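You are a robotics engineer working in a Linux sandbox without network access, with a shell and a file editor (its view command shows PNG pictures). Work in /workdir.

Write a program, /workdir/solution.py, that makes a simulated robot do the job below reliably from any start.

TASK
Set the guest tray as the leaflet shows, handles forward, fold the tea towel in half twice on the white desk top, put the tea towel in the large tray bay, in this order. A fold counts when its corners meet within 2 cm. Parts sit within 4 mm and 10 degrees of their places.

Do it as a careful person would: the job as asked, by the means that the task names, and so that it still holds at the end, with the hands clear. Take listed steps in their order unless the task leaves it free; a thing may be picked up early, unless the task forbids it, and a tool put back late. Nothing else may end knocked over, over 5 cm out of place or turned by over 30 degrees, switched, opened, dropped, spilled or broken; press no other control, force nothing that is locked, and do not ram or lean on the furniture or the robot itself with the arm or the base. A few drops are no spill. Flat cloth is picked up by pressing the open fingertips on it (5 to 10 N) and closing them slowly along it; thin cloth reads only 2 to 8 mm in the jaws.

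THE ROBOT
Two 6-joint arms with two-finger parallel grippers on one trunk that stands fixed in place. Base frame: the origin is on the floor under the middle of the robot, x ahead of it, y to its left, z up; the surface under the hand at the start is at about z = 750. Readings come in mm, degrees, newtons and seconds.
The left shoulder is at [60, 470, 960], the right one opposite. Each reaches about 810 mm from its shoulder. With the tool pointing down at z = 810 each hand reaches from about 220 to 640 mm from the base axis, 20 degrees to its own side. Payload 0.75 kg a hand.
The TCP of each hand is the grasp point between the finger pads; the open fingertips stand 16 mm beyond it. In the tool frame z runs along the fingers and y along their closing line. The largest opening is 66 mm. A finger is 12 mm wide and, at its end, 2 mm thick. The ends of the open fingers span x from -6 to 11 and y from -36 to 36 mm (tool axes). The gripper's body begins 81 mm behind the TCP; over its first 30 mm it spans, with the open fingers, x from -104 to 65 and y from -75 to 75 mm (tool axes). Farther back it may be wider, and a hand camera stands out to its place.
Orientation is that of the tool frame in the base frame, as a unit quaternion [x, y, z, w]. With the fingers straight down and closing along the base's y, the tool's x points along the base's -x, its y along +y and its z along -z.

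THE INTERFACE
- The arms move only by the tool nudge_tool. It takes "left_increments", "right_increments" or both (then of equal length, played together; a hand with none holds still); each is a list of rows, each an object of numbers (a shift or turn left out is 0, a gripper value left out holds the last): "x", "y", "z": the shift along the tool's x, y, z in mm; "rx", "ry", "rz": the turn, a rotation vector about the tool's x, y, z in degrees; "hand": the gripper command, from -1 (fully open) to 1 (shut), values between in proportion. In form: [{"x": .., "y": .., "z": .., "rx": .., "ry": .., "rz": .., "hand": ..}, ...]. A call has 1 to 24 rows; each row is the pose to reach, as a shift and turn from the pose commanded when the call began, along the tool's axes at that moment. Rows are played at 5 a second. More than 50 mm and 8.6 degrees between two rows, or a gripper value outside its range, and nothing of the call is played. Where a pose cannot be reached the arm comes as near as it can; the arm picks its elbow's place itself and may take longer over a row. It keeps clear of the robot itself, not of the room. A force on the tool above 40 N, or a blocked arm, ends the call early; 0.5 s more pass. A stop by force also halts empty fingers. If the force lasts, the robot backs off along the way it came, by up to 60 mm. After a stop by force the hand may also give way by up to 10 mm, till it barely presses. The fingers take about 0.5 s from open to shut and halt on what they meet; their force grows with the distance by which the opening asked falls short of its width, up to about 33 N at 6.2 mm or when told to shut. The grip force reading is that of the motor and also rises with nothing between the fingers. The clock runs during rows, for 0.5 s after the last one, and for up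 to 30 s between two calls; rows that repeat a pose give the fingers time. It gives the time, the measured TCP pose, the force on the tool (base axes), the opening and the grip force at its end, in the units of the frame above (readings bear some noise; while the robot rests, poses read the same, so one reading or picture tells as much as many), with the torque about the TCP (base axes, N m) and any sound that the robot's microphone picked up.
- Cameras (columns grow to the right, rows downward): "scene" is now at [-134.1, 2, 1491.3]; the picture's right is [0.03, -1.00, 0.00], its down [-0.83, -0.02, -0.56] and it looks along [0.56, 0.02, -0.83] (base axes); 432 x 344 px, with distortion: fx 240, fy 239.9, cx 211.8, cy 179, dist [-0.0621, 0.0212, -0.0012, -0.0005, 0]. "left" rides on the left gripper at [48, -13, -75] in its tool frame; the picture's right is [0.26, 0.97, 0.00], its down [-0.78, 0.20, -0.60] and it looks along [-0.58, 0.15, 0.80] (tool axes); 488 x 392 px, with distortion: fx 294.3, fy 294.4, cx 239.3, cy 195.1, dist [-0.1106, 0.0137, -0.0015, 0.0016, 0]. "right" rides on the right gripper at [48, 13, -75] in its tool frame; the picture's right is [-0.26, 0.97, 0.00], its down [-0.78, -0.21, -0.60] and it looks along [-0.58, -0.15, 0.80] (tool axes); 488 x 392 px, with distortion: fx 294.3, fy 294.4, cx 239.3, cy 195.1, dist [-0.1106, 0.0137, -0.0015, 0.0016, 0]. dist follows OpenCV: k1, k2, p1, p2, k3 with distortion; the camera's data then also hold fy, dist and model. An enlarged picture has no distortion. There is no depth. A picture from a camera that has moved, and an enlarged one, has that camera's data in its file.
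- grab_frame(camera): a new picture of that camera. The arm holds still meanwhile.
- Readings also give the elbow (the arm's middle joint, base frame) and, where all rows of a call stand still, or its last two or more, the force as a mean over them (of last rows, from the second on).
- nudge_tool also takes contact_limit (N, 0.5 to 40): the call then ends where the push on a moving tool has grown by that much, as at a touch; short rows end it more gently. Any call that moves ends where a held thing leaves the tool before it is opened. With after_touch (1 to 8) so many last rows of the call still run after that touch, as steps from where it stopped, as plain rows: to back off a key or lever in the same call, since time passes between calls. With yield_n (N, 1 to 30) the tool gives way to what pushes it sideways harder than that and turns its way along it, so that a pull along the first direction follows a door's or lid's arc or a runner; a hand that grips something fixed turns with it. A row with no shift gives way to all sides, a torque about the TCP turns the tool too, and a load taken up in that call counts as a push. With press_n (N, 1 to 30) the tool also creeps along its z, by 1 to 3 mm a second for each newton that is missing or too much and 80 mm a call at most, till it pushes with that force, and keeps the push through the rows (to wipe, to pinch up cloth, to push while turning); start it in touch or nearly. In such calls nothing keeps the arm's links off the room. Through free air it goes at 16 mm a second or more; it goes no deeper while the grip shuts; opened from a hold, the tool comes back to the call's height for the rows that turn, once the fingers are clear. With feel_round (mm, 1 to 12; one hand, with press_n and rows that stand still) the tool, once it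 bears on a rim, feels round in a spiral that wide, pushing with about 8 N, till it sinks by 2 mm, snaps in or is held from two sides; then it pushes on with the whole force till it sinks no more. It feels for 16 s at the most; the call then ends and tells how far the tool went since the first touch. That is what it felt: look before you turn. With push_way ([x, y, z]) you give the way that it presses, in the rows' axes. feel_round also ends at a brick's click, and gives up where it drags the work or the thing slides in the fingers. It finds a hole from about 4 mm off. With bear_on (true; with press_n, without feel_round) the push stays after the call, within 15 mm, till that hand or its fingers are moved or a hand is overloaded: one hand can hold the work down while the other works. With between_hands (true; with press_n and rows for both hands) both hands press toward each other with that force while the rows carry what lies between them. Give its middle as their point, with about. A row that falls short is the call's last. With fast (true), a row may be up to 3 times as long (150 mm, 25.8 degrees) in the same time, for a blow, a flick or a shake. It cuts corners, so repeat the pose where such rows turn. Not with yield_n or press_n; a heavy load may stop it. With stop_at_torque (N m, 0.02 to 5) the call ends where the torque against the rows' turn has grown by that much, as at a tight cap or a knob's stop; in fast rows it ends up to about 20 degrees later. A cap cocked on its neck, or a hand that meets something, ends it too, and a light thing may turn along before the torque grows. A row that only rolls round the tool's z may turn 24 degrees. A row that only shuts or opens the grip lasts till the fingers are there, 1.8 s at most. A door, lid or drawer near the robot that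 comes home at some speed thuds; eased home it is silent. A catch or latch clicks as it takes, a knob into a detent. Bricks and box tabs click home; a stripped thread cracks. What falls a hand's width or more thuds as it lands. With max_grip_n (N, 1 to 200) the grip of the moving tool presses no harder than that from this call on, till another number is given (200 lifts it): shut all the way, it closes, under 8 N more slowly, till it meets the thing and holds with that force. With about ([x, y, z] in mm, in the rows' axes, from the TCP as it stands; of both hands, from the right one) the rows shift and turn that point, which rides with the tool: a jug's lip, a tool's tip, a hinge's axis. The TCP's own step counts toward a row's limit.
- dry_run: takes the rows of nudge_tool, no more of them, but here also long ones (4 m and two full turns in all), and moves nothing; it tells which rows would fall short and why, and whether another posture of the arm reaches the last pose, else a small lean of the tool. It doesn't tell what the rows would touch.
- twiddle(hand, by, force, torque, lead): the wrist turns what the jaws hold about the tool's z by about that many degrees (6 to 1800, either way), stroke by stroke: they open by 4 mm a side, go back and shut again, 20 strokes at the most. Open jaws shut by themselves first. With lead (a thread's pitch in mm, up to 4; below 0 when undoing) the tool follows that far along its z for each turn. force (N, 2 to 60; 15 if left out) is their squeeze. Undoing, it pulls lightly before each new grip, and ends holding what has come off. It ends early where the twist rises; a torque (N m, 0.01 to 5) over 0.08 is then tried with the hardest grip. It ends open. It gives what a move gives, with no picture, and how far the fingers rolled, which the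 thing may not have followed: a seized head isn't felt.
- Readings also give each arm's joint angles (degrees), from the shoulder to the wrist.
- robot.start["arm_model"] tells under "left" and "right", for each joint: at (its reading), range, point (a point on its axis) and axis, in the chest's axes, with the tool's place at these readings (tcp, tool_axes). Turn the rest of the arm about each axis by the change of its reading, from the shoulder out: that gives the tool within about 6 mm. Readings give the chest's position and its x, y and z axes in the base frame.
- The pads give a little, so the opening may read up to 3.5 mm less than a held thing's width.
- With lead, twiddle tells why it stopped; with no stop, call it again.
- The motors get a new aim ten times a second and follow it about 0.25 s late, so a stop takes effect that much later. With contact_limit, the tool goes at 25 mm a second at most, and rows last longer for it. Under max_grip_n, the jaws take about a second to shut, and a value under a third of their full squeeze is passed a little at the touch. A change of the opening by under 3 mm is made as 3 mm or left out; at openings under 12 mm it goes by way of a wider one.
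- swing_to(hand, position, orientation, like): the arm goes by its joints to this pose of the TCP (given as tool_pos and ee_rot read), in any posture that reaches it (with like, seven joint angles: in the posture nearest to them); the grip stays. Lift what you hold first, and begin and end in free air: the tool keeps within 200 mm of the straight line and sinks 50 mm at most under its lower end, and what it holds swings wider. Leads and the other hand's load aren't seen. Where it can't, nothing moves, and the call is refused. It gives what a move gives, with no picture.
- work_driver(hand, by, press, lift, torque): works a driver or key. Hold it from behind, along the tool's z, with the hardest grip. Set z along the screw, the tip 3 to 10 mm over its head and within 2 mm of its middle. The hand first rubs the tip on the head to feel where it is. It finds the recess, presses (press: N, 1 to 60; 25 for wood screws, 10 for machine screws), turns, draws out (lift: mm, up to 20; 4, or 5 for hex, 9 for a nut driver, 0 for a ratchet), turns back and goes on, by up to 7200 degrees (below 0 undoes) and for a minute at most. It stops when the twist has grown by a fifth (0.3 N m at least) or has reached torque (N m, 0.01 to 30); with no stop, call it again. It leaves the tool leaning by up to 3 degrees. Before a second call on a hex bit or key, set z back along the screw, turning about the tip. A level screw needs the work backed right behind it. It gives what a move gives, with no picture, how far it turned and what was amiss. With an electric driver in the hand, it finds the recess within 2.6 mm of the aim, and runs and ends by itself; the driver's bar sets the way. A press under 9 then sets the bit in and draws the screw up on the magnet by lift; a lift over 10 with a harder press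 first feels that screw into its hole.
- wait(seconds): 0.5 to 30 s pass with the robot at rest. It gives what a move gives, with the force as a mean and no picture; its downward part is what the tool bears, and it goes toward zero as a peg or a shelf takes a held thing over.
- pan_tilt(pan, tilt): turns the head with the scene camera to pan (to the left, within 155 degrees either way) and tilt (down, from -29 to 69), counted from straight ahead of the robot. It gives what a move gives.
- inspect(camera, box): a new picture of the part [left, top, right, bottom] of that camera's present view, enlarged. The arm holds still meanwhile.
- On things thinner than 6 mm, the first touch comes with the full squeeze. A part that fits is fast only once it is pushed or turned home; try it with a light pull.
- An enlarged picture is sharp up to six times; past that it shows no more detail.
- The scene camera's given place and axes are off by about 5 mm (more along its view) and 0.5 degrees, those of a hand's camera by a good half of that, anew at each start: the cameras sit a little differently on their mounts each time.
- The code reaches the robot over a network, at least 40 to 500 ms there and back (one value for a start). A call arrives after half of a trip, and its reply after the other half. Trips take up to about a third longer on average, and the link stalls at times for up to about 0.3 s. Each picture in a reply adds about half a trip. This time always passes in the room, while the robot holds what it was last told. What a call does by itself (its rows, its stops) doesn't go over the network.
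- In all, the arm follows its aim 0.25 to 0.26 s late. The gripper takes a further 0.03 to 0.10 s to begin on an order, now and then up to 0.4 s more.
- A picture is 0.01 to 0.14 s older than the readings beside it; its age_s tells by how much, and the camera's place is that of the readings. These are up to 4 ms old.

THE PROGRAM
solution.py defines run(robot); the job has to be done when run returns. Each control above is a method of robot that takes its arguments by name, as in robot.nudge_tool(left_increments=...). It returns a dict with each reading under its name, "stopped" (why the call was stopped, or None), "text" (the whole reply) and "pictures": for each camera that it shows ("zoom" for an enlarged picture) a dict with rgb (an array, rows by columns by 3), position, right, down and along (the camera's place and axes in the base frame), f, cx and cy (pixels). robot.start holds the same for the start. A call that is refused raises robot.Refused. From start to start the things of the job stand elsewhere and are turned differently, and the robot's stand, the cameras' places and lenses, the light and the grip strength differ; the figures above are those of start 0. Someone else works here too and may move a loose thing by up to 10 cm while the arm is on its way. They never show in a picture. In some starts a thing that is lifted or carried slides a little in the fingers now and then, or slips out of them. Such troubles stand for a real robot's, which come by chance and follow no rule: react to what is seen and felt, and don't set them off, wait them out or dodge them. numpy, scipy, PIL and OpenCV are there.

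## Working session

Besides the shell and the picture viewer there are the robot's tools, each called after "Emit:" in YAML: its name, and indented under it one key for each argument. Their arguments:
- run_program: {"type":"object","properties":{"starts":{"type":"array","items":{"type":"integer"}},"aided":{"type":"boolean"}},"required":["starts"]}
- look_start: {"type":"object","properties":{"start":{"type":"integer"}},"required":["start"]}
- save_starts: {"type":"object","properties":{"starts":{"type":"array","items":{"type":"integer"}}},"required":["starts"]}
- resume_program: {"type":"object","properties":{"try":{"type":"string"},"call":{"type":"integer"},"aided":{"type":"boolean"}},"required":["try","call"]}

Start 0 reads:
clock: 0.0
left_tool_pos: [334.2, 114.3, 994.3]
left_ee_rot: [0.002, 1.0, 0.009, -0.007]
left_wrist_force: [-0.2, 0.0, 0.5]
left_moment: [0.0, 0.0, 0.0]
left_opening: 66.0
left_finger_force: 0.0
left_joint angles: [52.3, 19.2, 0.0, 76.4, 0.1, 85.7, 52.1]
left_elbow: [154.9, 346.9, 1223.8]
right_tool_pos: [382.4, -164.7, 985.2]
right_ee_rot: [-0.003, 1.0, -0.008, -0.008]
right_wrist_force: [0.7, -0.2, 0.0]
right_moment: [-0.03, 0.0, 0.0]
right_opening: 66.0
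right_finger_force: 0.0
right_joint angles: [43.4, 18.4, 0.0, 79.4, 0.0, 83.5, 43.0]
right_elbow: [170.1, -366.0, 1226.1]
chest position: [-0.1, -0.1, 959.9]
chest axes: [[1.0, 0.0, 0.0], [0.0, 1.0, 0.0], [0.0, 0.0, 1.0]]
head pan, tilt: [1.6, 56.1]
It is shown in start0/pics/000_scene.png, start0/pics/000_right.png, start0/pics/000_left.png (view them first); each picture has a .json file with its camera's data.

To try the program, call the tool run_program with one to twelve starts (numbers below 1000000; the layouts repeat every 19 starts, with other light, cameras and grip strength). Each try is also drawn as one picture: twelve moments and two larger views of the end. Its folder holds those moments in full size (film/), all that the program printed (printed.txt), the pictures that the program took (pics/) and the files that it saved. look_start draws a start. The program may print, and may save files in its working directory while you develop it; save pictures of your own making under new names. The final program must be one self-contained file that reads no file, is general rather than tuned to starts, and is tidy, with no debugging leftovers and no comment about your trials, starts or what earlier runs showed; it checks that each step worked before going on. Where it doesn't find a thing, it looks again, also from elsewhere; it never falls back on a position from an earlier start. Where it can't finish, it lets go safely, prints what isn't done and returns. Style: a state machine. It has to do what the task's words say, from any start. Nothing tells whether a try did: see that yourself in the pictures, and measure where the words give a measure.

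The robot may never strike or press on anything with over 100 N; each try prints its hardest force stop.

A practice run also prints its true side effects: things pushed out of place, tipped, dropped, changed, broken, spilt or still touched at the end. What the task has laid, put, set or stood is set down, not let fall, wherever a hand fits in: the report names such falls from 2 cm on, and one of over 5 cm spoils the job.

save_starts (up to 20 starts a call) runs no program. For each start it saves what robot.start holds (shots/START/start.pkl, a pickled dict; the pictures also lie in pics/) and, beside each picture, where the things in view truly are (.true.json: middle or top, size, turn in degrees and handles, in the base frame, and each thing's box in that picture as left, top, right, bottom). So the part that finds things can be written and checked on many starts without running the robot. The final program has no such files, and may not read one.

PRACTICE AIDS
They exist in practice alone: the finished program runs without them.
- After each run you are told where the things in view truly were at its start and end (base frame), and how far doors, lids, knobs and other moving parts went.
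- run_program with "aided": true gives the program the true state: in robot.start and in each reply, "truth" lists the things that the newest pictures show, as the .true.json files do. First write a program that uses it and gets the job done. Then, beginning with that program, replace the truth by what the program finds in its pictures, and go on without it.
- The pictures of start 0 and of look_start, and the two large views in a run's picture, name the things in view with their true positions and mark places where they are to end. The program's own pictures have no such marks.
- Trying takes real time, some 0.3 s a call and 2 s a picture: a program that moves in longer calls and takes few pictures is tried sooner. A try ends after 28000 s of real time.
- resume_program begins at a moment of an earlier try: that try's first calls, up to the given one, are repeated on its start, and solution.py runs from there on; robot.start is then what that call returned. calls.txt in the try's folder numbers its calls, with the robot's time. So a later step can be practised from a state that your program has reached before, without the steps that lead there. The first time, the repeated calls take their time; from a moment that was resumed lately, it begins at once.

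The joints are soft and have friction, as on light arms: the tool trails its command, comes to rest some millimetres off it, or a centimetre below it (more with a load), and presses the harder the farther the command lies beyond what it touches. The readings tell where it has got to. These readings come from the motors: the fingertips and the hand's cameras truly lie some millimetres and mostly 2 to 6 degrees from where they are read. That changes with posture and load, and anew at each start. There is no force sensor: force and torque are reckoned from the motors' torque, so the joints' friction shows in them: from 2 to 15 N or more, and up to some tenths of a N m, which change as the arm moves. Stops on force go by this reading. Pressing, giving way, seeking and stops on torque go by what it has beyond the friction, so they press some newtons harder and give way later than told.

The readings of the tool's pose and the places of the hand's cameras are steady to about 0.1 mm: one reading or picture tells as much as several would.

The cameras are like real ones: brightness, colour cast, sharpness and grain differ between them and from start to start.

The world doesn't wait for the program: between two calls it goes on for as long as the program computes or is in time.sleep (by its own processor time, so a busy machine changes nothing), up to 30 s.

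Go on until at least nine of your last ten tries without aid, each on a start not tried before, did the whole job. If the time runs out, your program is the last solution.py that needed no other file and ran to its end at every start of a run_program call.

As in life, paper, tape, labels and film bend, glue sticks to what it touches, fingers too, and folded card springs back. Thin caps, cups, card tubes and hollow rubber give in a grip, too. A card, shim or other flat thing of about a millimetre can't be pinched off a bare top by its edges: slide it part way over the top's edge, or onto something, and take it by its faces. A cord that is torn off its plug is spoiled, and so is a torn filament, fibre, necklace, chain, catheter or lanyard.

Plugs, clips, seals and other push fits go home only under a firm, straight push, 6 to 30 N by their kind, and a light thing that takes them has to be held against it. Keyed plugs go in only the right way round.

```bash
cd /workdir; ls -laR . | head -50; cat start0/pics/*.json; nproc; free -g; python3 -V
```

```text
.:
total 16
drwxr-xr-x  4 agent agent 4096 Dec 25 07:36 .
drwxr-xr-x 22 root  root  4096 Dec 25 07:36 ..
drwxr-xr-x  2 agent agent 4096 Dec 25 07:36 pics
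drwxr-xr-x  3 agent agent 4096 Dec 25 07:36 start0

./pics:
total 8
drwxr-xr-x 2 agent agent 4096 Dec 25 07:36 .
drwxr-xr-x 4 agent agent 4096 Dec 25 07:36 ..

./start0:
total 12
drwxr-xr-x 3 agent agent 4096 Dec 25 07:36 .
drwxr-xr-x 4 agent agent 4096 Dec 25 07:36 ..
drwxr-xr-x 2 agent agent 4096 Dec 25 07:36 pics

./start0/pics:
total 680
drwxr-xr-x 2 agent agent   4096 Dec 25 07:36 .
drwxr-xr-x 3 agent agent   4096 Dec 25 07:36 ..
-rw-r--r-- 1 agent agent    272 Jan  1  1970 000_left.json
-rw-r--r-- 1 agent agent 250855 Jan  1  1970 000_left.png
-rw-r--r-- 1 agent agent    275 Jan  1  1970 000_right.json
-rw-r--r-- 1 agent agent 234496 Jan  1  1970 000_right.png
-rw-r--r-- 1 agent agent    274 Jan  1  1970 000_scene.json
-rw-r--r-- 1 agent agent 183693 Jan  1  1970 000_scene.png
{"position": [286.6, 100.9, 1069.7], "right": [-0.2537, 0.9671, 0.0206], "down": [0.7841, 0.1931, 0.59], "along": [0.5665, 0.1658, -0.8072], "f": 294.3, "cx": 239.3, "cy": 195.1, "fy": 294.4, "dist": [-0.1106, 0.0137, -0.0015, 0.0016, 0], "model": "radial", "age_s": 0.04}{"position": [335.7, -151.4, 1061.2], "right": [0.2472, 0.9688, -0.0193], "down": [0.7864, -0.189, 0.588], "along": [0.566, -0.1606, -0.8086], "f": 294.3, "cx": 239.3, "cy": 195.1, "fy": 294.4, "dist": [-0.1106, 0.0137, -0.0015, 0.0016, 0], "model": "radial", "age_s": 0.039}{"position": [-134.1, 2.0, 1491.3], "right": [0.0273, -0.9996, 0.0], "down": [-0.8294, -0.0227, -0.5582], "along": [0.558, 0.0152, -0.8297], "f": 240.0, "cx": 211.8, "cy": 179.0, "fy": 239.9, "dist": [-0.0621, 0.0212, -0.0012, -0.0005, 0], "model": "radial", "age_s": 0.052}2
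               total        used        free      shared  buff/cache   available
Mem:               3           0           3           0           0           3
Swap:              0           0           0
Python 3.13.15
```

View /workdir/start0/pics/000_scene.png

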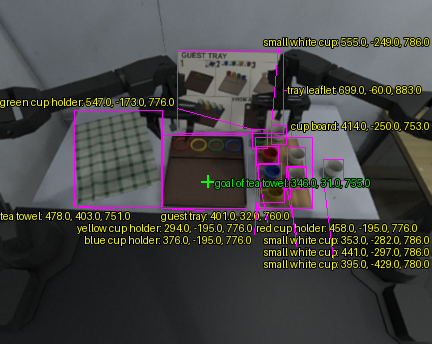

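View /workdir/start0/pics/000_right.png

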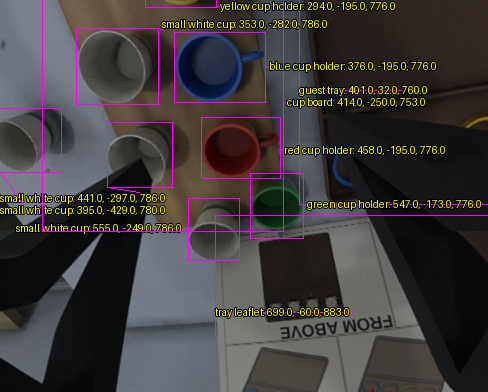

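View /workdir/start0/pics/000_left.png

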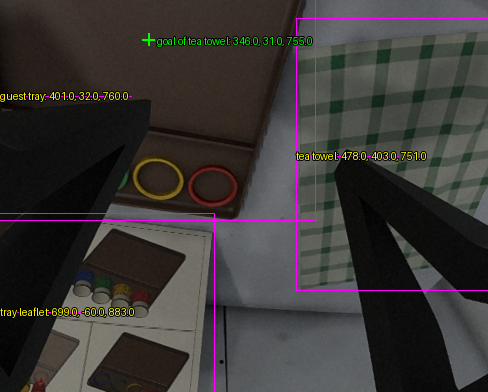

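Emit:
save_starts:
  starts: [0,1,2,3,4,5,6,7,8,9,10,11,12,13,14,15,16,17,18]

```text
shots/0: start.pkl, pics/000_scene.true.json, pics/000_right.true.json, pics/000_left.true.json
shots/1: start.pkl, pics/000_scene.true.json, pics/000_right.true.json, pics/000_left.true.json
shots/2: start.pkl, pics/000_scene.true.json, pics/000_right.true.json, pics/000_left.true.json
shots/3: start.pkl, pics/000_scene.true.json, pics/000_right.true.json, pics/000_left.true.json
shots/4: start.pkl, pics/000_scene.true.json, pics/000_right.true.json, pics/000_left.true.json
shots/5: start.pkl, pics/000_scene.true.json, pics/000_right.true.json, pics/000_left.true.json
shots/6: start.pkl, pics/000_scene.true.json, pics/000_right.true.json, pics/000_left.true.json
shots/7: start.pkl, pics/000_scene.true.json, pics/000_right.true.json, pics/000_left.true.json
shots/8: start.pkl, pics/000_scene.true.json, pics/000_right.true.json, pics/000_left.true.json
shots/9: start.pkl, pics/000_scene.true.json, pics/000_right.true.json, pics/000_left.true.json
shots/10: start.pkl, pics/000_scene.true.json, pics/000_right.true.json, pics/000_left.true.json
shots/11: start.pkl, pics/000_scene.true.json, pics/000_right.true.json, pics/000_left.true.json
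shots/12: start.pkl, pics/000_scene.true.json, pics/000_right.true.json, pics/000_left.true.json
shots/13: start.pkl, pics/000_scene.true.json, pics/000_right.true.json, pics/000_left.true.json
shots/14: start.pkl, pics/000_scene.true.json, pics/000_right.true.json, pics/000_left.true.json
shots/15: start.pkl, pics/000_scene.true.json, pics/000_right.true.json, pics/000_left.true.json
shots/16: start.pkl, pics/000_scene.true.json, pics/000_right.true.json, pics/000_left.true.json
shots/17: start.pkl, pics/000_scene.true.json, pics/000_right.true.json, pics/000_left.true.json
shots/18: start.pkl, pics/000_scene.true.json, pics/000_right.true.json, pics/000_left.true.json
```

```bash
cd /workdir; ls -R shots/0; cat shots/0/pics/000_scene.true.json; echo; python3 -c "
import pickle,numpy as np
d=pickle.load(open('shots/0/start.pkl','rb'))
for k,v in d.items():
    if k=='pictures':
        for c,p in v.items(): print(c,{a:(b.shape if hasattr(b,'shape') and b.ndim>1 else b) for a,b in p.items()})
    else: print(k,':',v)
"; pip list 2>/dev/null
```

```text
shots/0:
pics
start.pkl

shots/0/pics:
000_left.json
000_left.png
000_left.true.json
000_right.json
000_right.png
000_right.true.json
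000_scene.json
000_scene.png
000_scene.true.json
{"time_s": 0.0, "things": [{"name": "guest tray", "centre": [401.0, 32.0, 760.0], "size": [290.0, 320.0, 20.0], "yaw": -90.0, "tilt": 0, "foot_top_z": [750.0, 770.0], "box": [161, 135, 247, 208]}, {"name": "red cup holder", "centre": [458.0, -195.0, 776.0], "size": [59.0, 80.0, 40.0], "yaw": -180.0, "tilt": 0, "foot_top_z": [756.0, 796.0], "box": [256, 146, 278, 164]}, {"name": "small white cup", "centre": [353.0, -282.0, 786.0], "size": [57.0, 57.0, 60.0], "yaw": -87.0, "tilt": 0, "foot_top_z": [756.0, 816.0], "box": [286, 166, 306, 188]}, {"name": "yellow cup holder", "centre": [294.0, -195.0, 776.0], "size": [59.0, 80.0, 40.0], "yaw": -180.0, "tilt": 0, "foot_top_z": [756.0, 796.0], "box": [259, 182, 284, 202]}, {"name": "small white cup", "centre": [441.0, -297.0, 786.0], "size": [57.0, 57.0, 60.0], "yaw": -117.0, "tilt": 0, "foot_top_z": [756.0, 816.0], "box": [287, 147, 305, 167]}, {"name": "green cup holder", "centre": [547.0, -173.0, 776.0], "size": [59.0, 80.0, 40.0], "yaw": 88.0, "tilt": 0, "foot_top_z": [756.0, 796.0], "box": [252, 129, 267, 148]}, {"name": "small white cup", "centre": [395.0, -429.0, 780.0], "size": [57.0, 57.0, 60.0], "yaw": -55.0, "tilt": 0, "foot_top_z": [750.0, 810.0], "box": [323, 159, 343, 180]}, {"name": "blue cup holder", "centre": [376.0, -195.0, 776.0], "size": [59.0, 80.0, 40.0], "yaw": -180.0, "tilt": 0, "foot_top_z": [756.0, 796.0], "box": [258, 163, 281, 182]}, {"name": "small white cup", "centre": [555.0, -249.0, 786.0], "size": [57.0, 57.0, 60.0], "yaw": -85.0, "tilt": 0, "foot_top_z": [756.0, 816.0], "box": [271, 125, 286, 144]}, {"name": "tea towel", "centre": [478.0, 403.0, 751.0], "corners": [[725.0, 341.0, 754.0], [615.0, 617.0, 752.0], [232.0, 465.0, 752.0], [337.0, 190.0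, 751.0]], "top_z": 762.0, "own_corners": [[232.0, 465.0, 752.0], [337.0, 190.0, 751.0], [725.0, 341.0, 754.0], [615.0, 617.0, 752.0]], "lies_open": 0.99, "box": [74, 110, 162, 206]}, {"name": "white desk top", "top": [507.0, 35.0, 750.0], "size": [1160.0, 540.0], "yaw": -90.0}, {"name": "large tray bay", "top": [346.0, 31.0, 755.0], "size": [280.0, 200.0], "yaw": -90.0}, {"name": "cup board", "centre": [414.0, -250.0, 753.0], "size": [180.0, 320.0, 6.0], "yaw": -90.0, "tilt": 0, "foot_top_z": [750.0, 756.0], "box": [255, 137, 312, 208]}, {"name": "tray leaflet", "centre": [699.0, -60.0, 883.0], "size": [420.0, 193.0, 265.0], "yaw": -90.0, "tilt": 0, "foot_top_z": [750.0, 1015.0], "box": [177, 51, 283, 133]}]}
stopped : None
text : clock: 0.0
left_tool_pos: [334.2, 114.3, 994.3]
left_ee_rot: [0.002, 1.0, 0.009, -0.007]
left_wrist_force: [-0.2, 0.0, 0.5]
left_moment: [0.0, 0.0, 0.0]
left_opening: 66.0
left_finger_force: 0.0
left_joint angles: [52.3, 19.2, 0.0, 76.4, 0.1, 85.7, 52.1]
left_elbow: [154.9, 346.9, 1223.8]
right_tool_pos: [382.4, -164.7, 985.2]
right_ee_rot: [-0.003, 1.0, -0.008, -0.008]
right_wrist_force: [0.7, -0.2, 0.0]
right_moment: [-0.03, 0.0, 0.0]
right_opening: 66.0
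right_finger_force: 0.0
right_joint angles: [43.4, 18.4, 0.0, 79.4, 0.0, 83.5, 43.0]
right_elbow: [170.1, -366.0, 1226.1]
chest position: [-0.1, -0.1, 959.9]
chest axes: [[1.0, 0.0, 0.0], [0.0, 1.0, 0.0], [0.0, 0.0, 1.0]]
head pan, tilt: [1.6, 56.1]
clock : 0.0
left_tool_pos : [334.2, 114.3, 994.3]
left_ee_rot : [0.002, 1.0, 0.009, -0.007]
left_wrist_force : [-0.2, 0.0, 0.5]
left_moment : [0.0, 0.0, 0.0]
left_opening : 66.0
left_finger_force : 0.0
left_joint angles : [52.3, 19.2, 0.0, 76.4, 0.1, 85.7, 52.1]
left_elbow : [154.9, 346.9, 1223.8]
right_tool_pos : [382.4, -164.7, 985.2]
right_ee_rot : [-0.003, 1.0, -0.008, -0.008]
right_wrist_force : [0.7, -0.2, 0.0]
right_moment : [-0.03, 0.0, 0.0]
right_opening : 66.0
right_finger_force : 0.0
right_joint angles : [43.4, 18.4, 0.0, 79.4, 0.0, 83.5, 43.0]
right_elbow : [170.1, -366.0, 1226.1]
chest position : [-0.1, -0.1, 959.9]
chest axes : [[1.0, 0.0, 0.0], [0.0, 1.0, 0.0], [0.0, 0.0, 1.0]]
head pan, tilt : [1.6, 56.1]
scene {'position': array([-134.1,    2. , 1491.3]), 'right': array([ 0.0273, -0.9996,  0.    ]), 'down': array([-0.8294, -0.0227, -0.5582]), 'along': array([ 0.558 ,  0.0152, -0.8297]), 'f': 240.0, 'cx': 211.8, 'cy': 179.0, 'fy': 239.9, 'dist': array([-0.0621,  0.0212, -0.0012, -0.0005,  0.    ]), 'model': 'radial', 'age_s': 0.052, 'rgb': (344, 432, 3)}
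right {'position': array([ 335.7, -151.4, 1061.2]), 'right': array([ 0.2472,  0.9688, -0.0193]), 'down': array([ 0.7864, -0.189 ,  0.588 ]), 'along': array([ 0.566 , -0.1606, -0.8086]), 'f': 294.3, 'cx': 239.3, 'cy': 195.1, 'fy': 294.4, 'dist': array([-0.1106,  0.0137, -0.0015,  0.0016,  0.    ]), 'model': 'radial', 'age_s': 0.039, 'rgb': (392, 488, 3)}
left {'position': array([ 286.6,  100.9, 1069.7]), 'right': array([-0.2537,  0.9671,  0.0206]), 'down': array([0.7841, 0.1931, 0.59  ]), 'along': array([ 0.5665,  0.1658, -0.8072]), 'f': 294.3, 'cx': 239.3, 'cy': 195.1, 'fy': 294.4, 'dist': array([-0.1106,  0.0137, -0.0015,  0.0016,  0.    ]), 'model': 'radial', 'age_s': 0.04, 'rgb': (392, 488, 3)}
arm_model : {'left': {'at': [52.35, 19.25, 0.0, 76.41, 0.07, 85.71, 52.07], 'range': [[-175.0, 175.0], [-104.0, 70.0], [0.0, 0.0], [2.0, 178.0], [-175.0, 175.0], [-105.0, 126.0], [-175.0, 175.0]], 'point': [[60.0, 470.0, -48.0], [60.0, 470.0, 0.0], [60.0, 470.0, 0.0], [154.8, 347.2, 263.6], [276.3, 189.6, 243.9], [337.1, 110.8, 234.0], [335.5, 112.7, 129.3]], 'axis': [[0.0, 0.0, -1.0], [0.7917, 0.6109, 0.0], [0.0, 0.0, 0.0], [0.7917, 0.6109, 0.0], [-0.6079, 0.7879, 0.0986], [0.7917, 0.611, -0.0012], [0.0155, -0.0181, 0.9997]], 'slides': [False, False, False, False, False, False, False], 'tcp': [334.1, 114.4, 34.3], 'tool_axes': [[-0.9999, 0.0038, 0.0148], [0.0041, 0.9998, 0.0181], [-0.0147, 0.0181, -0.9997]]}, 'right': {'at': [43.43, 18.44, 0.0, 79.37, 0.02, 83.53, 42.98], 'range': [[-175.0, 175.0], [-104.0, 70.0], [0.0, 0.0], [2.0, 178.0], [-175.0, 175.0], [-105.0, 126.0], [-175.0, 175.0]], 'point': [[60.0, -470.0, -48.1], [60.0, -470.0, 0.0], [60.0, -470.0, 0.0], [169.9, -365.9, 265.8], [313.8, -229.7, 238.6], [385.8, -161.6, 225.0], [384.0, -163.3, 120.3]], 'axis': [[0.0, 0.0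, 1.0], [-0.6875, 0.7262, 0.0], [0.0, 0.0, 0.0], [-0.6875, 0.7262, 0.0], [0.7195, 0.6811, -0.1358], [-0.6874, 0.7263, 0.0003], [-0.0171, -0.0158, -0.9997]], 'slides': [False, False, False, False, False, False, False], 'tcp': [382.4, -164.8, 25.3], 'tool_axes': [[-0.9998, -0.0069, 0.0165], [-0.0072, 0.9999, -0.0157], [-0.0163, -0.0158, -0.9997]]}}
```

```bash
cd /workdir; mkdir -p v; cat > mont.py <<'E'
import pickle,numpy as np,cv2,json
ims=[]
for s in range(19):
    d=pickle.load(open(f'shots/{s}/start.pkl','rb'))
    im=d['pictures']['scene']['rgb'].copy()
    im=cv2.resize(im[20:260,20:420],None,fx=1.6,fy=1.6,interpolation=cv2.INTER_CUBIC)
    cv2.putText(im,str(s),(5,20),0,0.7,(255,255,0),2)
    ims.append(im)
ims.append(ims[0]*0);ims.append(ims[0]*0)
for k in range(3):
    a=ims[k*7:k*7+7]+[ims[-1]]*2
    cv2.imwrite(f'v/m{k}.png',np.vstack([np.hstack(a[i*3:i*3+3]) for i in range(3)])[:,:,::-1])
for s in range(19):
    t=json.load(open(f'shots/{s}/pics/000_scene.true.json'))
    d=pickle.load(open(f'shots/{s}/start.pkl','rb'))
    print('---',s,d['left_tool_pos'],d['right_tool_pos'],d['head pan, tilt'],d['pictures']['scene']['position'],d['pictures']['scene']['f'],d['chest position'])
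    for o in sorted(t['things'],key=lambda o:o['name']):
        print('  ',o['name'],o.get('centre',o.get('top')),o.get('size'),o.get('yaw'),o.get('own_corners',''),o.get('top_z',''))
E
python3 mont.py
```

```text
--- 0 [334.2, 114.3, 994.3] [382.4, -164.7, 985.2] [1.6, 56.1] [-134.1    2.  1491.3] 240.0 [-0.1, -0.1, 959.9]
   blue cup holder [376.0, -195.0, 776.0] [59.0, 80.0, 40.0] -180.0  
   cup board [414.0, -250.0, 753.0] [180.0, 320.0, 6.0] -90.0  
   green cup holder [547.0, -173.0, 776.0] [59.0, 80.0, 40.0] 88.0  
   guest tray [401.0, 32.0, 760.0] [290.0, 320.0, 20.0] -90.0  
   large tray bay [346.0, 31.0, 755.0] [280.0, 200.0] -90.0  
   red cup holder [458.0, -195.0, 776.0] [59.0, 80.0, 40.0] -180.0  
   small white cup [353.0, -282.0, 786.0] [57.0, 57.0, 60.0] -87.0  
   small white cup [441.0, -297.0, 786.0] [57.0, 57.0, 60.0] -117.0  
   small white cup [395.0, -429.0, 780.0] [57.0, 57.0, 60.0] -55.0  
   small white cup [555.0, -249.0, 786.0] [57.0, 57.0, 60.0] -85.0  
   tea towel [478.0, 403.0, 751.0] None None [[232.0, 465.0, 752.0], [337.0, 190.0, 751.0], [725.0, 341.0, 754.0], [615.0, 617.0, 752.0]] 762.0
   tray leaflet [699.0, -60.0, 883.0] [420.0, 193.0, 265.0] -90.0  
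   white desk top [507.0, 35.0, 750.0] [1160.0, 540.0] -90.0  
   yellow cup holder [294.0, -195.0, 776.0] [59.0, 80.0, 40.0] -180.0  
--- 1 [363.5, 206.5, 1024.2] [387.9, -152.1, 957.2] [6.8, 62.0] [-141.5    7.7 1484.2] 180.2 [0.0, -0.0, 959.8]
   blue cup holder [376.0, -195.0, 776.0] [59.0, 80.0, 40.0] -180.0  
   cup board [414.0, -250.0, 753.0] [180.0, 320.0, 6.0] -90.0  
   green cup holder [540.0, -195.0, 776.0] [59.0, 80.0, 40.0] -180.0  
   guest tray [415.0, 36.0, 760.0] [290.0, 320.0, 20.0] -87.0  
   large tray bay [361.0, 33.0, 755.0] [280.0, 200.0] -87.0  
   red cup holder [460.0, -414.0, 770.0] [59.0, 80.0, 40.0] 89.0  
   small white cup [322.0, -282.0, 786.0] [57.0, 57.0, 60.0] -82.0  
   small white cup [362.0, -413.0, 780.0] [57.0, 57.0, 60.0] -138.0  
   small white cup [484.0, -293.0, 786.0] [57.0, 57.0, 60.0] 28.0  
   small white cup [460.0, -173.0, 786.0] [57.0, 57.0, 60.0] 16.0  
   tea towel [515.0, 358.0, 751.0] None None [[315.0, 513.0, 752.0], [301.0, 219.0, 751.0], [718.0, 202.0, 754.0], [727.0, 500.0, 752.0]] 762.0
   tray leaflet [702.0, -59.0, 883.0] [420.0, 193.0, 265.0] -88.0  
   white desk top [507.0, 35.0, 750.0] [1160.0, 540.0] -90.0  
   yellow cup holder [599.0, -399.0, 770.0] [59.0, 80.0, 40.0] -87.0  
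--- 2 [332.1, 122.2, 1050.1] [263.5, -119.4, 1070.2] [4.0, 55.4] [-133.4    5.1 1492.2] 231.3 [0.1, -0.1, 960.0]
   blue cup holder [385.0, -191.0, 776.0] [59.0, 80.0, 40.0] -179.0  
   cup board [424.0, -245.0, 753.0] [180.0, 320.0, 6.0] -89.0  
   green cup holder [467.0, -397.0, 770.0] [59.0, 80.0, 40.0] -1.0  
   guest tray [408.0, 26.0, 760.0] [290.0, 320.0, 20.0] -93.0  
   large tray bay [353.0, 30.0, 755.0] [280.0, 200.0] -93.0  
   red cup holder [467.0, -189.0, 776.0] [59.0, 80.0, 40.0] -179.0  
   small white cup [305.0, -298.0, 786.0] [57.0, 57.0, 60.0] -89.0  
   small white cup [296.0, -388.0, 780.0] [57.0, 57.0, 60.0] -143.0  
   small white cup [583.0, -402.0, 780.0] [57.0, 57.0, 60.0] 150.0  
   small white cup [386.0, -290.0, 786.0] [57.0, 57.0, 60.0] -3.0  
   tea towel [519.0, 411.0, 751.0] None None [[313.0, 558.0, 752.0], [311.0, 263.0, 751.0], [728.0, 264.0, 754.0], [725.0, 561.0, 752.0]] 762.0
   white desk top [507.0, 35.0, 750.0] [1160.0, 540.0] -90.0  
   yellow cup holder [303.0, -193.0, 776.0] [59.0, 80.0, 40.0] -179.0  
--- 3 [384.7, 162.4, 982.3] [317.3, -154.2, 1048.0] [3.0, 53.3] [-131.2    3.9 1494.9] 210.2 [-0.0, -0.0, 960.0]
   blue cup holder [376.0, -195.0, 776.0] [59.0, 80.0, 40.0] 180.0  
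   cup board [414.0, -250.0, 753.0] [180.0, 320.0, 6.0] -90.0  
   green cup holder [478.0, -196.0, 776.0] [59.0, 80.0, 40.0] 119.0  
   guest tray [401.0, 16.0, 760.0] [290.0, 320.0, 20.0] -89.0  
   large tray bay [346.0, 15.0, 755.0] [280.0, 200.0] -89.0  
   red cup holder [472.0, -419.0, 770.0] [59.0, 80.0, 40.0] -106.0  
   small white cup [294.0, -300.0, 786.0] [57.0, 57.0, 60.0] -90.0  
   small white cup [460.0, -302.0, 786.0] [57.0, 57.0, 60.0] -69.0  
   small white cup [674.0, -350.0, 780.0] [57.0, 57.0, 60.0] 1.0  
   small white cup [540.0, -300.0, 786.0] [57.0, 57.0, 60.0] -90.0  
   tea towel [502.0, 405.0, 751.0] None None [[327.0, 587.0, 752.0], [270.0, 297.0, 751.0], [680.0, 222.0, 754.0], [732.0, 515.0, 752.0]] 762.0
   tray leaflet [704.0, -37.0, 883.0] [420.0, 193.0, 265.0] -88.0  
   white desk top [507.0, 34.0, 750.0] [1160.0, 540.0] -90.0  
   yellow cup holder [294.0, -195.0, 776.0] [59.0, 80.0, 40.0] 180.0  
--- 4 [312.2, 166.2, 1054.7] [315.4, -159.6, 1037.1] [2.2, 48.8] [-126.7    3.1 1501.1] 205.6 [-0.0, -0.0, 960.1]
   blue cup holder [376.0, -195.0, 776.0] [59.0, 80.0, 40.0] -180.0  
   cup board [414.0, -250.0, 753.0] [180.0, 320.0, 6.0] -90.0  
   green cup holder [540.0, -195.0, 776.0] [59.0, 80.0, 40.0] -180.0  
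   guest tray [408.0, 18.0, 760.0] [290.0, 320.0, 20.0] -93.0  
   large tray bay [354.0, 21.0, 755.0] [280.0, 200.0] -93.0  
   red cup holder [521.0, -428.0, 770.0] [59.0, 80.0, 40.0] -84.0  
   small white cup [294.0, -300.0, 786.0] [57.0, 57.0, 60.0] -90.0  
   small white cup [386.0, -288.0, 786.0] [57.0, 57.0, 60.0] -80.0  
   small white cup [696.0, -331.0, 780.0] [57.0, 57.0, 60.0] -74.0  
   small white cup [485.0, -294.0, 786.0] [57.0, 57.0, 60.0] -11.0  
   tea towel [503.0, 400.0, 751.0] None None [[328.0, 583.0, 752.0], [271.0, 293.0, 751.0], [681.0, 217.0, 754.0], [733.0, 509.0, 752.0]] 762.0
   tray leaflet [703.0, -58.0, 883.0] [420.0, 193.0, 265.0] -89.0  
   white desk top [507.0, 35.0, 750.0] [1160.0, 540.0] -90.0  
   yellow cup holder [350.0, -421.0, 770.0] [59.0, 80.0, 40.0] 107.0  
--- 5 [325.1, 139.6, 1022.7] [319.3, -724.1, 1050.7] [4.8, 51.5] [-129.4    6.4 1497.4] 193.5 [-0.1, -0.1, 960.0]
   blue cup holder [487.0, -430.0, 770.0] [59.0, 80.0, 40.0] -19.0  
   green cup holder [540.0, -195.0, 776.0] [59.0, 80.0, 40.0] 180.0  
   guest tray [409.0, 30.0, 760.0] [290.0, 320.0, 20.0] -94.0  
   large tray bay [355.0, 34.0, 755.0] [280.0, 200.0] -94.0  
   red cup holder [458.0, -195.0, 776.0] [59.0, 80.0, 40.0] 180.0  
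   small white cup [396.0, -416.0, 780.0] [57.0, 57.0, 60.0] 88.0  
   small white cup [377.0, -239.0, 786.0] [57.0, 57.0, 60.0] -73.0  
   small white cup [539.0, -286.0, 786.0] [57.0, 57.0, 60.0] -11.0  
   small white cup [675.0, -388.0, 780.0] [57.0, 57.0, 60.0] 112.0  
   tea towel [488.0, 351.0, 751.0] None None [[265.0, 469.0, 752.0], [300.0, 178.0, 756.0], [714.0, 232.0, 754.0], [672.0, 526.0, 752.0]] 763.0
   white desk top [507.0, 34.0, 750.0] [1160.0, 540.0] -90.0  
   yellow cup holder [294.0, -195.0, 776.0] [59.0, 80.0, 40.0] 180.0  
--- 6 [339.2, 100.9, 1026.5] [310.8, -169.5, 1069.3] [-1.5, 54.7] [-132.6   -1.9 1493.1] 211.6 [0.0, -0.1, 960.0]
   blue cup holder [326.0, -245.0, 776.0] [59.0, 80.0, 40.0] 180.0  
   cup board [364.0, -300.0, 753.0] [180.0, 320.0, 6.0] -90.0  
   green cup holder [439.0, -239.0, 776.0] [59.0, 80.0, 40.0] 54.0  
   guest tray [364.0, -30.0, 760.0] [290.0, 320.0, 20.0] -90.0  
   large tray bay [309.0, -30.0, 755.0] [280.0, 200.0] -90.0  
   red cup holder [281.0, -451.0, 770.0] [59.0, 80.0, 40.0] 72.0  
   small white cup [244.0, -350.0, 786.0] [57.0, 57.0, 60.0] -90.0  
   small white cup [384.0, -339.0, 786.0] [57.0, 57.0, 60.0] 169.0  
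   small white cup [450.0, -468.0, 780.0] [57.0, 57.0, 60.0] 2.0  
   small white cup [666.0, -360.0, 780.0] [57.0, 57.0, 60.0] -66.0  
   tea towel [487.0, 371.0, 751.0] None None [[303.0, 545.0, 752.0], [260.0, 253.0, 751.0], [673.0, 196.0, 754.0], [712.0, 491.0, 752.0]] 762.0
   tray leaflet [648.0, -92.0, 883.0] [420.0, 193.0, 265.0] -88.0  
   white desk top [457.0, -16.0, 750.0] [1160.0, 540.0] -90.0  
   yellow cup holder [244.0, -245.0, 776.0] [59.0, 80.0, 40.0] 180.0  
--- 7 [313.5, 165.3, 1043.0] [261.9, -122.9, 1084.4] [1.4, 55.8] [-133.7    1.8 1491.7] 207.7 [0.1, -0.1, 960.1]
   blue cup holder [365.0, -169.0, 776.0] [59.0, 80.0, 40.0] 9.0  
   cup board [405.0, -229.0, 753.0] [180.0, 320.0, 6.0] -91.0  
   green cup holder [643.0, -411.0, 770.0] [59.0, 80.0, 40.0] 89.0  
   guest tray [400.0, 49.0, 760.0] [290.0, 320.0, 20.0] -93.0  
   large tray bay [346.0, 52.0, 755.0] [280.0, 200.0] -93.0  
   red cup holder [450.0, -175.0, 776.0] [59.0, 80.0, 40.0] 179.0  
   small white cup [455.0, -429.0, 780.0] [57.0, 57.0, 60.0] 83.0  
   small white cup [458.0, -267.0, 786.0] [57.0, 57.0, 60.0] -6.0  
   small white cup [542.0, -251.0, 786.0] [57.0, 57.0, 60.0] 152.0  
   small white cup [546.0, -170.0, 786.0] [57.0, 57.0, 60.0] -87.0  
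   tea towel [496.0, 405.0, 751.0] None None [[340.0, 605.0, 752.0], [253.0, 323.0, 751.0], [653.0, 204.0, 754.0], [735.0, 490.0, 752.0]] 762.0
   white desk top [507.0, 34.0, 750.0] [1160.0, 540.0] -90.0  
   yellow cup holder [287.0, -172.0, 776.0] [59.0, 80.0, 40.0] 179.0  
--- 8 [336.8, 105.9, 1025.6] [359.4, -213.2, 1027.2] [0.3, 53.8] [-1.3160e+02  4.0000e-01  1.4942e+03] 199.6 [0.2, 0.0, 960.1]
   blue cup holder [329.0, -236.0, 776.0] [59.0, 80.0, 40.0] -94.0  
   cup board [364.0, -300.0, 753.0] [180.0, 320.0, 6.0] -90.0  
   green cup holder [456.0, -252.0, 776.0] [59.0, 80.0, 40.0] 19.0  
   guest tray [368.0, -18.0, 760.0] [290.0, 320.0, 20.0] -87.0  
   large tray bay [314.0, -20.0, 755.0] [280.0, 200.0] -87.0  
   red cup holder [415.0, -346.0, 776.0] [59.0, 80.0, 40.0] -95.0  
   small white cup [249.0, -481.0, 780.0] [57.0, 57.0, 60.0] 68.0  
   small white cup [326.0, -350.0, 786.0] [57.0, 57.0, 60.0] -90.0  
   small white cup [334.0, -480.0, 780.0] [57.0, 57.0, 60.0] -171.0  
   small white cup [621.0, -379.0, 780.0] [57.0, 57.0, 60.0] 63.0  
   tea towel [464.0, 397.0, 751.0] None None [[247.0, 527.0, 752.0], [268.0, 233.0, 751.0], [684.0, 267.0, 754.0], [657.0, 563.0, 752.0]] 762.0
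   tray leaflet [651.0, -101.0, 883.0] [420.0, 193.0, 265.0] -90.0  
   white desk top [457.0, -16.0, 750.0] [1160.0, 540.0] -90.0  
   yellow cup holder [244.0, -245.0, 776.0] [59.0, 80.0, 40.0] 180.0  
--- 9 [347.4, 57.3, 955.9] [350.6, -226.8, 1062.8] [-3.0, 45.3] [-123.6   -4.3 1506.1] 214.9 [-0.1, -0.0, 960.0]
   blue cup holder [326.0, -245.0, 776.0] [59.0, 80.0, 40.0] 180.0  
   cup board [364.0, -300.0, 753.0] [180.0, 320.0, 6.0] -90.0  
   green cup holder [490.0, -245.0, 776.0] [59.0, 80.0, 40.0] 180.0  
   guest tray [370.0, -31.0, 760.0] [290.0, 320.0, 20.0] -87.0  
   large tray bay [316.0, -33.0, 755.0] [280.0, 200.0] -87.0  
   red cup holder [408.0, -245.0, 776.0] [59.0, 80.0, 40.0] 180.0  
   small white cup [266.0, -355.0, 786.0] [57.0, 57.0, 60.0] -90.0  
   small white cup [468.0, -463.0, 780.0] [57.0, 57.0, 60.0] 154.0  
   small white cup [351.0, -343.0, 786.0] [57.0, 57.0, 60.0] 120.0  
   small white cup [490.0, -350.0, 786.0] [57.0, 57.0, 60.0] -90.0  
   tea towel [444.0, 373.0, 751.0] None None [[221.0, 493.0, 752.0], [256.0, 200.0, 751.0], [670.0, 253.0, 754.0], [629.0, 548.0, 752.0]] 762.0
   tray leaflet [659.0, -105.0, 883.0] [420.0, 193.0, 265.0] -90.0  
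   white desk top [457.0, -16.0, 750.0] [1160.0, 540.0] -90.0  
   yellow cup holder [244.0, -245.0, 776.0] [59.0, 80.0, 40.0] 180.0  
--- 10 [261.9, 125.5, 1083.3] [317.4, -155.5, 1053.4] [6.4, 52.0] [-130.2    8.7 1496.7] 184.0 [-0.0, -0.1, 959.9]
   blue cup holder [362.0, -193.0, 776.0] [59.0, 80.0, 40.0] -178.0  
   cup board [401.0, -246.0, 753.0] [180.0, 320.0, 6.0] -88.0  
   green cup holder [525.0, -188.0, 776.0] [59.0, 80.0, 40.0] -178.0  
   guest tray [395.0, 26.0, 760.0] [290.0, 320.0, 20.0] -92.0  
   large tray bay [341.0, 27.0, 755.0] [280.0, 200.0] -92.0  
   red cup holder [443.0, -190.0, 776.0] [59.0, 80.0, 40.0] -178.0  
   small white cup [452.0, -410.0, 780.0] [57.0, 57.0, 60.0] 20.0  
   small white cup [318.0, -336.0, 786.0] [57.0, 57.0, 60.0] -35.0  
   small white cup [414.0, -286.0, 786.0] [57.0, 57.0, 60.0] 117.0  
   small white cup [599.0, -389.0, 780.0] [57.0, 57.0, 60.0] 2.0  
   tea towel [518.0, 359.0, 751.0] None None [[303.0, 492.0, 752.0], [320.0, 198.0, 751.0], [736.0, 225.0, 754.0], [714.0, 522.0, 752.0]] 762.0
   tray leaflet [704.0, -74.0, 883.0] [420.0, 193.0, 265.0] -89.0  
   white desk top [507.0, 34.0, 750.0] [1160.0, 540.0] -90.0  
   yellow cup holder [280.0, -195.0, 776.0] [59.0, 80.0, 40.0] -178.0  
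--- 11 [329.4, 128.1, 993.6] [384.6, -159.6, 982.8] [1.7, 50.1] [-127.9    2.4 1499.2] 199.5 [-0.1, 0.0, 960.1]
   blue cup holder [363.0, -179.0, 776.0] [59.0, 80.0, 40.0] 180.0  
   cup board [401.0, -234.0, 753.0] [180.0, 320.0, 6.0] -90.0  
   green cup holder [523.0, -247.0, 776.0] [59.0, 80.0, 40.0] 7.0  
   guest tray [399.0, 32.0, 760.0] [290.0, 320.0, 20.0] -87.0  
   large tray bay [345.0, 29.0, 755.0] [280.0, 200.0] -87.0  
   red cup holder [445.0, -179.0, 776.0] [59.0, 80.0, 40.0] 180.0  
   small white cup [317.0, -272.0, 786.0] [57.0, 57.0, 60.0] -57.0  
   small white cup [349.0, -384.0, 780.0] [57.0, 57.0, 60.0] 157.0  
   small white cup [444.0, -284.0, 786.0] [57.0, 57.0, 60.0] -90.0  
   small white cup [526.0, -342.0, 783.0] [57.0, 57.0, 60.0] 169.0  
   tea towel [525.0, 413.0, 751.0] None None [[300.0, 528.0, 752.0], [340.0, 236.0, 751.0], [753.0, 298.0, 754.0], [706.0, 591.0, 752.0]] 762.0
   tray leaflet [702.0, -34.0, 883.0] [420.0, 193.0, 265.0] -88.0  
   white desk top [507.0, 35.0, 750.0] [1160.0, 540.0] -90.0  
   yellow cup holder [281.0, -178.0, 776.0] [59.0, 80.0, 40.0] 180.0  
--- 12 [265.9, 115.1, 1064.7] [358.9, -212.9, 993.0] [2.3, 46.3] [-124.3    3.3 1504.7] 218.9 [0.2, -0.1, 959.9]
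   blue cup holder [353.0, -193.0, 776.0] [59.0, 80.0, 40.0] -179.0  
   cup board [392.0, -247.0, 753.0] [180.0, 320.0, 6.0] -89.0  
   green cup holder [517.0, -191.0, 776.0] [59.0, 80.0, 40.0] -179.0  
   guest tray [403.0, 24.0, 760.0] [290.0, 320.0, 20.0] -91.0  
   large tray bay [349.0, 24.0, 755.0] [280.0, 200.0] -91.0  
   red cup holder [435.0, -192.0, 776.0] [59.0, 80.0, 40.0] -179.0  
   small white cup [292.0, -403.0, 780.0] [57.0, 57.0, 60.0] 45.0  
   small white cup [394.0, -293.0, 786.0] [57.0, 57.0, 60.0] -80.0  
   small white cup [459.0, -427.0, 780.0] [57.0, 57.0, 60.0] -161.0  
   small white cup [497.0, -279.0, 786.0] [57.0, 57.0, 60.0] 87.0  
   tea towel [527.0, 429.0, 751.0] None None [[290.0, 517.0, 752.0], [364.0, 232.0, 751.0], [767.0, 341.0, 754.0], [686.0, 628.0, 752.0]] 762.0
   tray leaflet [705.0, -74.0, 883.0] [420.0, 193.0, 265.0] -92.0  
   white desk top [507.0, 34.0, 750.0] [1160.0, 540.0] -90.0  
   yellow cup holder [271.0, -194.0, 776.0] [59.0, 80.0, 40.0] -179.0  
--- 13 [266.7, 114.8, 1079.8] [305.8, -177.8, 1077.2] [1.7, 50.5] [-128.2    2.5 1498.7] 236.9 [-0.1, 0.1, 959.9]
   blue cup holder [376.0, -195.0, 776.0] [59.0, 80.0, 40.0] 180.0  
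   cup board [414.0, -250.0, 753.0] [180.0, 320.0, 6.0] -90.0  
   green cup holder [540.0, -195.0, 776.0] [59.0, 80.0, 40.0] 180.0  
   guest tray [413.0, 27.0, 760.0] [290.0, 320.0, 20.0] -92.0  
   large tray bay [359.0, 29.0, 755.0] [280.0, 200.0] -92.0  
   red cup holder [458.0, -195.0, 776.0] [59.0, 80.0, 40.0] 180.0  
   small white cup [294.0, -300.0, 786.0] [57.0, 57.0, 60.0] -90.0  
   small white cup [324.0, -408.0, 780.0] [57.0, 57.0, 60.0] -148.0  
   small white cup [458.0, -300.0, 786.0] [57.0, 57.0, 60.0] -90.0  
   small white cup [636.0, -386.0, 780.0] [57.0, 57.0, 60.0] -70.0  
   tea towel [498.0, 432.0, 751.0] None None [[302.0, 592.0, 752.0], [281.0, 298.0, 751.0], [697.0, 271.0, 754.0], [713.0, 568.0, 752.0]] 762.0
   white desk top [507.0, 34.0, 750.0] [1160.0, 540.0] -90.0  
   yellow cup holder [294.0, -195.0, 776.0] [59.0, 80.0, 40.0] 180.0  
--- 14 [330.5, 124.9, 1011.4] [330.9, -122.2, 1004.5] [2.7, 45.6] [-123.7    3.9 1505.8] 206.4 [-0.2, -0.1, 959.9]
   blue cup holder [361.0, -444.0, 770.0] [59.0, 80.0, 40.0] 46.0  
   cup board [405.0, -237.0, 753.0] [180.0, 320.0, 6.0] -87.0  
   green cup holder [528.0, -176.0, 776.0] [59.0, 80.0, 40.0] -177.0  
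   guest tray [405.0, 44.0, 760.0] [290.0, 320.0, 20.0] -86.0  
   large tray bay [350.0, 40.0, 755.0] [280.0, 200.0] -86.0  
   red cup holder [446.0, -180.0, 776.0] [59.0, 80.0, 40.0] -177.0  
   small white cup [288.0, -294.0, 786.0] [57.0, 57.0, 60.0] -87.0  
   small white cup [455.0, -279.0, 786.0] [57.0, 57.0, 60.0] 162.0  
   small white cup [708.0, -313.0, 780.0] [57.0, 57.0, 60.0] -93.0  
   small white cup [545.0, -400.0, 780.0] [57.0, 57.0, 60.0] -147.0  
   tea towel [484.0, 404.0, 751.0] None None [[312.0, 589.0, 752.0], [250.0, 301.0, 751.0], [659.0, 218.0, 754.0], [716.0, 510.0, 752.0]] 762.0
   tray leaflet [704.0, -42.0, 883.0] [420.0, 193.0, 265.0] -91.0  
   white desk top [507.0, 35.0, 750.0] [1160.0, 540.0] -90.0  
   yellow cup holder [343.0, -185.0, 776.0] [59.0, 80.0, 40.0] -99.0  
--- 15 [275.8, 88.3, 1069.7] [263.0, -120.3, 1079.6] [2.2, 55.8] [-133.8    2.9 1491.7] 189.6 [-0.1, 0.1, 960.0]
   blue cup holder [376.0, -195.0, 776.0] [59.0, 80.0, 40.0] 180.0  
   cup board [414.0, -250.0, 753.0] [180.0, 320.0, 6.0] -90.0  
   green cup holder [540.0, -195.0, 776.0] [59.0, 80.0, 40.0] 180.0  
   guest tray [403.0, 18.0, 760.0] [290.0, 320.0, 20.0] -89.0  
   large tray bay [348.0, 17.0, 755.0] [280.0, 200.0] -89.0  
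   red cup holder [458.0, -195.0, 776.0] [59.0, 80.0, 40.0] 180.0  
   small white cup [485.0, -422.0, 780.0] [57.0, 57.0, 60.0] -79.0  
   small white cup [355.0, -329.0, 786.0] [57.0, 57.0, 60.0] 89.0  
   small white cup [458.0, -300.0, 786.0] [57.0, 57.0, 60.0] -90.0  
   small white cup [540.0, -300.0, 786.0] [57.0, 57.0, 60.0] -90.0  
   tea towel [546.0, 355.0, 751.0] None None [[322.0, 473.0, 752.0], [360.0, 180.0, 751.0], [773.0, 237.0, 754.0], [729.0, 531.0, 752.0]] 762.0
   white desk top [507.0, 34.0, 750.0] [1160.0, 540.0] -90.0  
   yellow cup holder [294.0, -195.0, 776.0] [59.0, 80.0, 40.0] 180.0  
--- 16 [337.1, 106.6, 977.2] [322.5, -144.5, 1018.4] [3.7, 51.8] [-129.6    5.  1497. ] 228.8 [-0.1, 0.1, 960.0]
   blue cup holder [368.0, -185.0, 776.0] [59.0, 80.0, 40.0] -178.0  
   cup board [407.0, -238.0, 753.0] [180.0, 320.0, 6.0] -88.0  
   green cup holder [532.0, -180.0, 776.0] [59.0, 80.0, 40.0] -178.0  
   guest tray [394.0, 38.0, 760.0] [290.0, 320.0, 20.0] -90.0  
   large tray bay [339.0, 37.0, 755.0] [280.0, 200.0] -90.0  
   red cup holder [450.0, -182.0, 776.0] [59.0, 80.0, 40.0] -178.0  
   small white cup [364.0, -291.0, 786.0] [57.0, 57.0, 60.0] 1.0  
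   small white cup [495.0, -402.0, 780.0] [57.0, 57.0, 60.0] -77.0  
   small white cup [453.0, -287.0, 786.0] [57.0, 57.0, 60.0] -88.0  
   small white cup [546.0, -315.0, 786.0] [57.0, 57.0, 60.0] 8.0  
   tea towel [457.0, 408.0, 751.0] None None [[224.0, 506.0, 752.0], [286.0, 218.0, 751.0], [692.0, 310.0, 754.0], [625.0, 599.0, 752.0]] 762.0
   tray leaflet [693.0, -42.0, 883.0] [420.0, 193.0, 265.0] -88.0  
   white desk top [507.0, 35.0, 750.0] [1160.0, 540.0] -90.0  
   yellow cup holder [286.0, -187.0, 776.0] [59.0, 80.0, 40.0] -178.0  
--- 17 [276.0, 86.9, 1079.8] [366.9, -199.6, 1031.5] [2.3, 61.4] [-140.3    2.7 1484.8] 177.1 [-0.1, -0.0, 960.0]
   blue cup holder [359.0, -187.0, 776.0] [59.0, 80.0, 40.0] -178.0  
   cup board [399.0, -240.0, 753.0] [180.0, 320.0, 6.0] -88.0  
   green cup holder [523.0, -180.0, 776.0] [59.0, 80.0, 40.0] -178.0  
   guest tray [405.0, 37.0, 760.0] [290.0, 320.0, 20.0] -94.0  
   large tray bay [350.0, 41.0, 755.0] [280.0, 200.0] -94.0  
   red cup holder [441.0, -184.0, 776.0] [59.0, 80.0, 40.0] -178.0  
   small white cup [385.0, -290.0, 786.0] [57.0, 57.0, 60.0] -7.0  
   small white cup [396.0, -393.0, 780.0] [57.0, 57.0, 60.0] -8.0  
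   small white cup [481.0, -280.0, 786.0] [57.0, 57.0, 60.0] -4.0  
   small white cup [672.0, -338.0, 780.0] [57.0, 57.0, 60.0] -37.0  
   tea towel [497.0, 448.0, 751.0] None None [[296.0, 602.0, 752.0], [284.0, 307.0, 751.0], [701.0, 294.0, 754.0], [708.0, 591.0, 752.0]] 762.0
   tray leaflet [696.0, -52.0, 883.0] [420.0, 193.0, 265.0] -89.0  
   white desk top [507.0, 35.0, 750.0] [1160.0, 540.0] -90.0  
   yellow cup holder [277.0, -191.0, 776.0] [59.0, 80.0, 40.0] -178.0  
--- 18 [326.6, 135.8, 1037.6] [323.3, -140.7, 1015.5] [2.9, 57.8] [-136.1    3.6 1489.2] 218.8 [0.0, -0.0, 960.0]
   blue cup holder [376.0, -195.0, 776.0] [59.0, 80.0, 40.0] 180.0  
   cup board [414.0, -250.0, 753.0] [180.0, 320.0, 6.0] -90.0  
   green cup holder [505.0, -434.0, 770.0] [59.0, 80.0, 40.0] 142.0  
   guest tray [406.0, 33.0, 760.0] [290.0, 320.0, 20.0] -89.0  
   large tray bay [352.0, 32.0, 755.0] [280.0, 200.0] -89.0  
   red cup holder [474.0, -191.0, 776.0] [59.0, 80.0, 40.0] -31.0  
   small white cup [341.0, -314.0, 786.0] [57.0, 57.0, 60.0] 82.0  
   small white cup [402.0, -420.0, 780.0] [57.0, 57.0, 60.0] -105.0  
   small white cup [458.0, -300.0, 786.0] [57.0, 57.0, 60.0] -90.0  
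   small white cup [540.0, -300.0, 786.0] [57.0, 57.0, 60.0] -90.0  
   tea towel [474.0, 395.0, 751.0] None None [[294.0, 572.0, 752.0], [245.0, 281.0, 751.0], [657.0, 217.0, 754.0], [701.0, 511.0, 752.0]] 762.0
   tray leaflet [691.0, -55.0, 883.0] [420.0, 193.0, 265.0] -90.0  
   white desk top [507.0, 34.0, 750.0] [1160.0, 540.0] -90.0  
   yellow cup holder [294.0, -195.0, 776.0] [59.0, 80.0, 40.0] 180.0  
```

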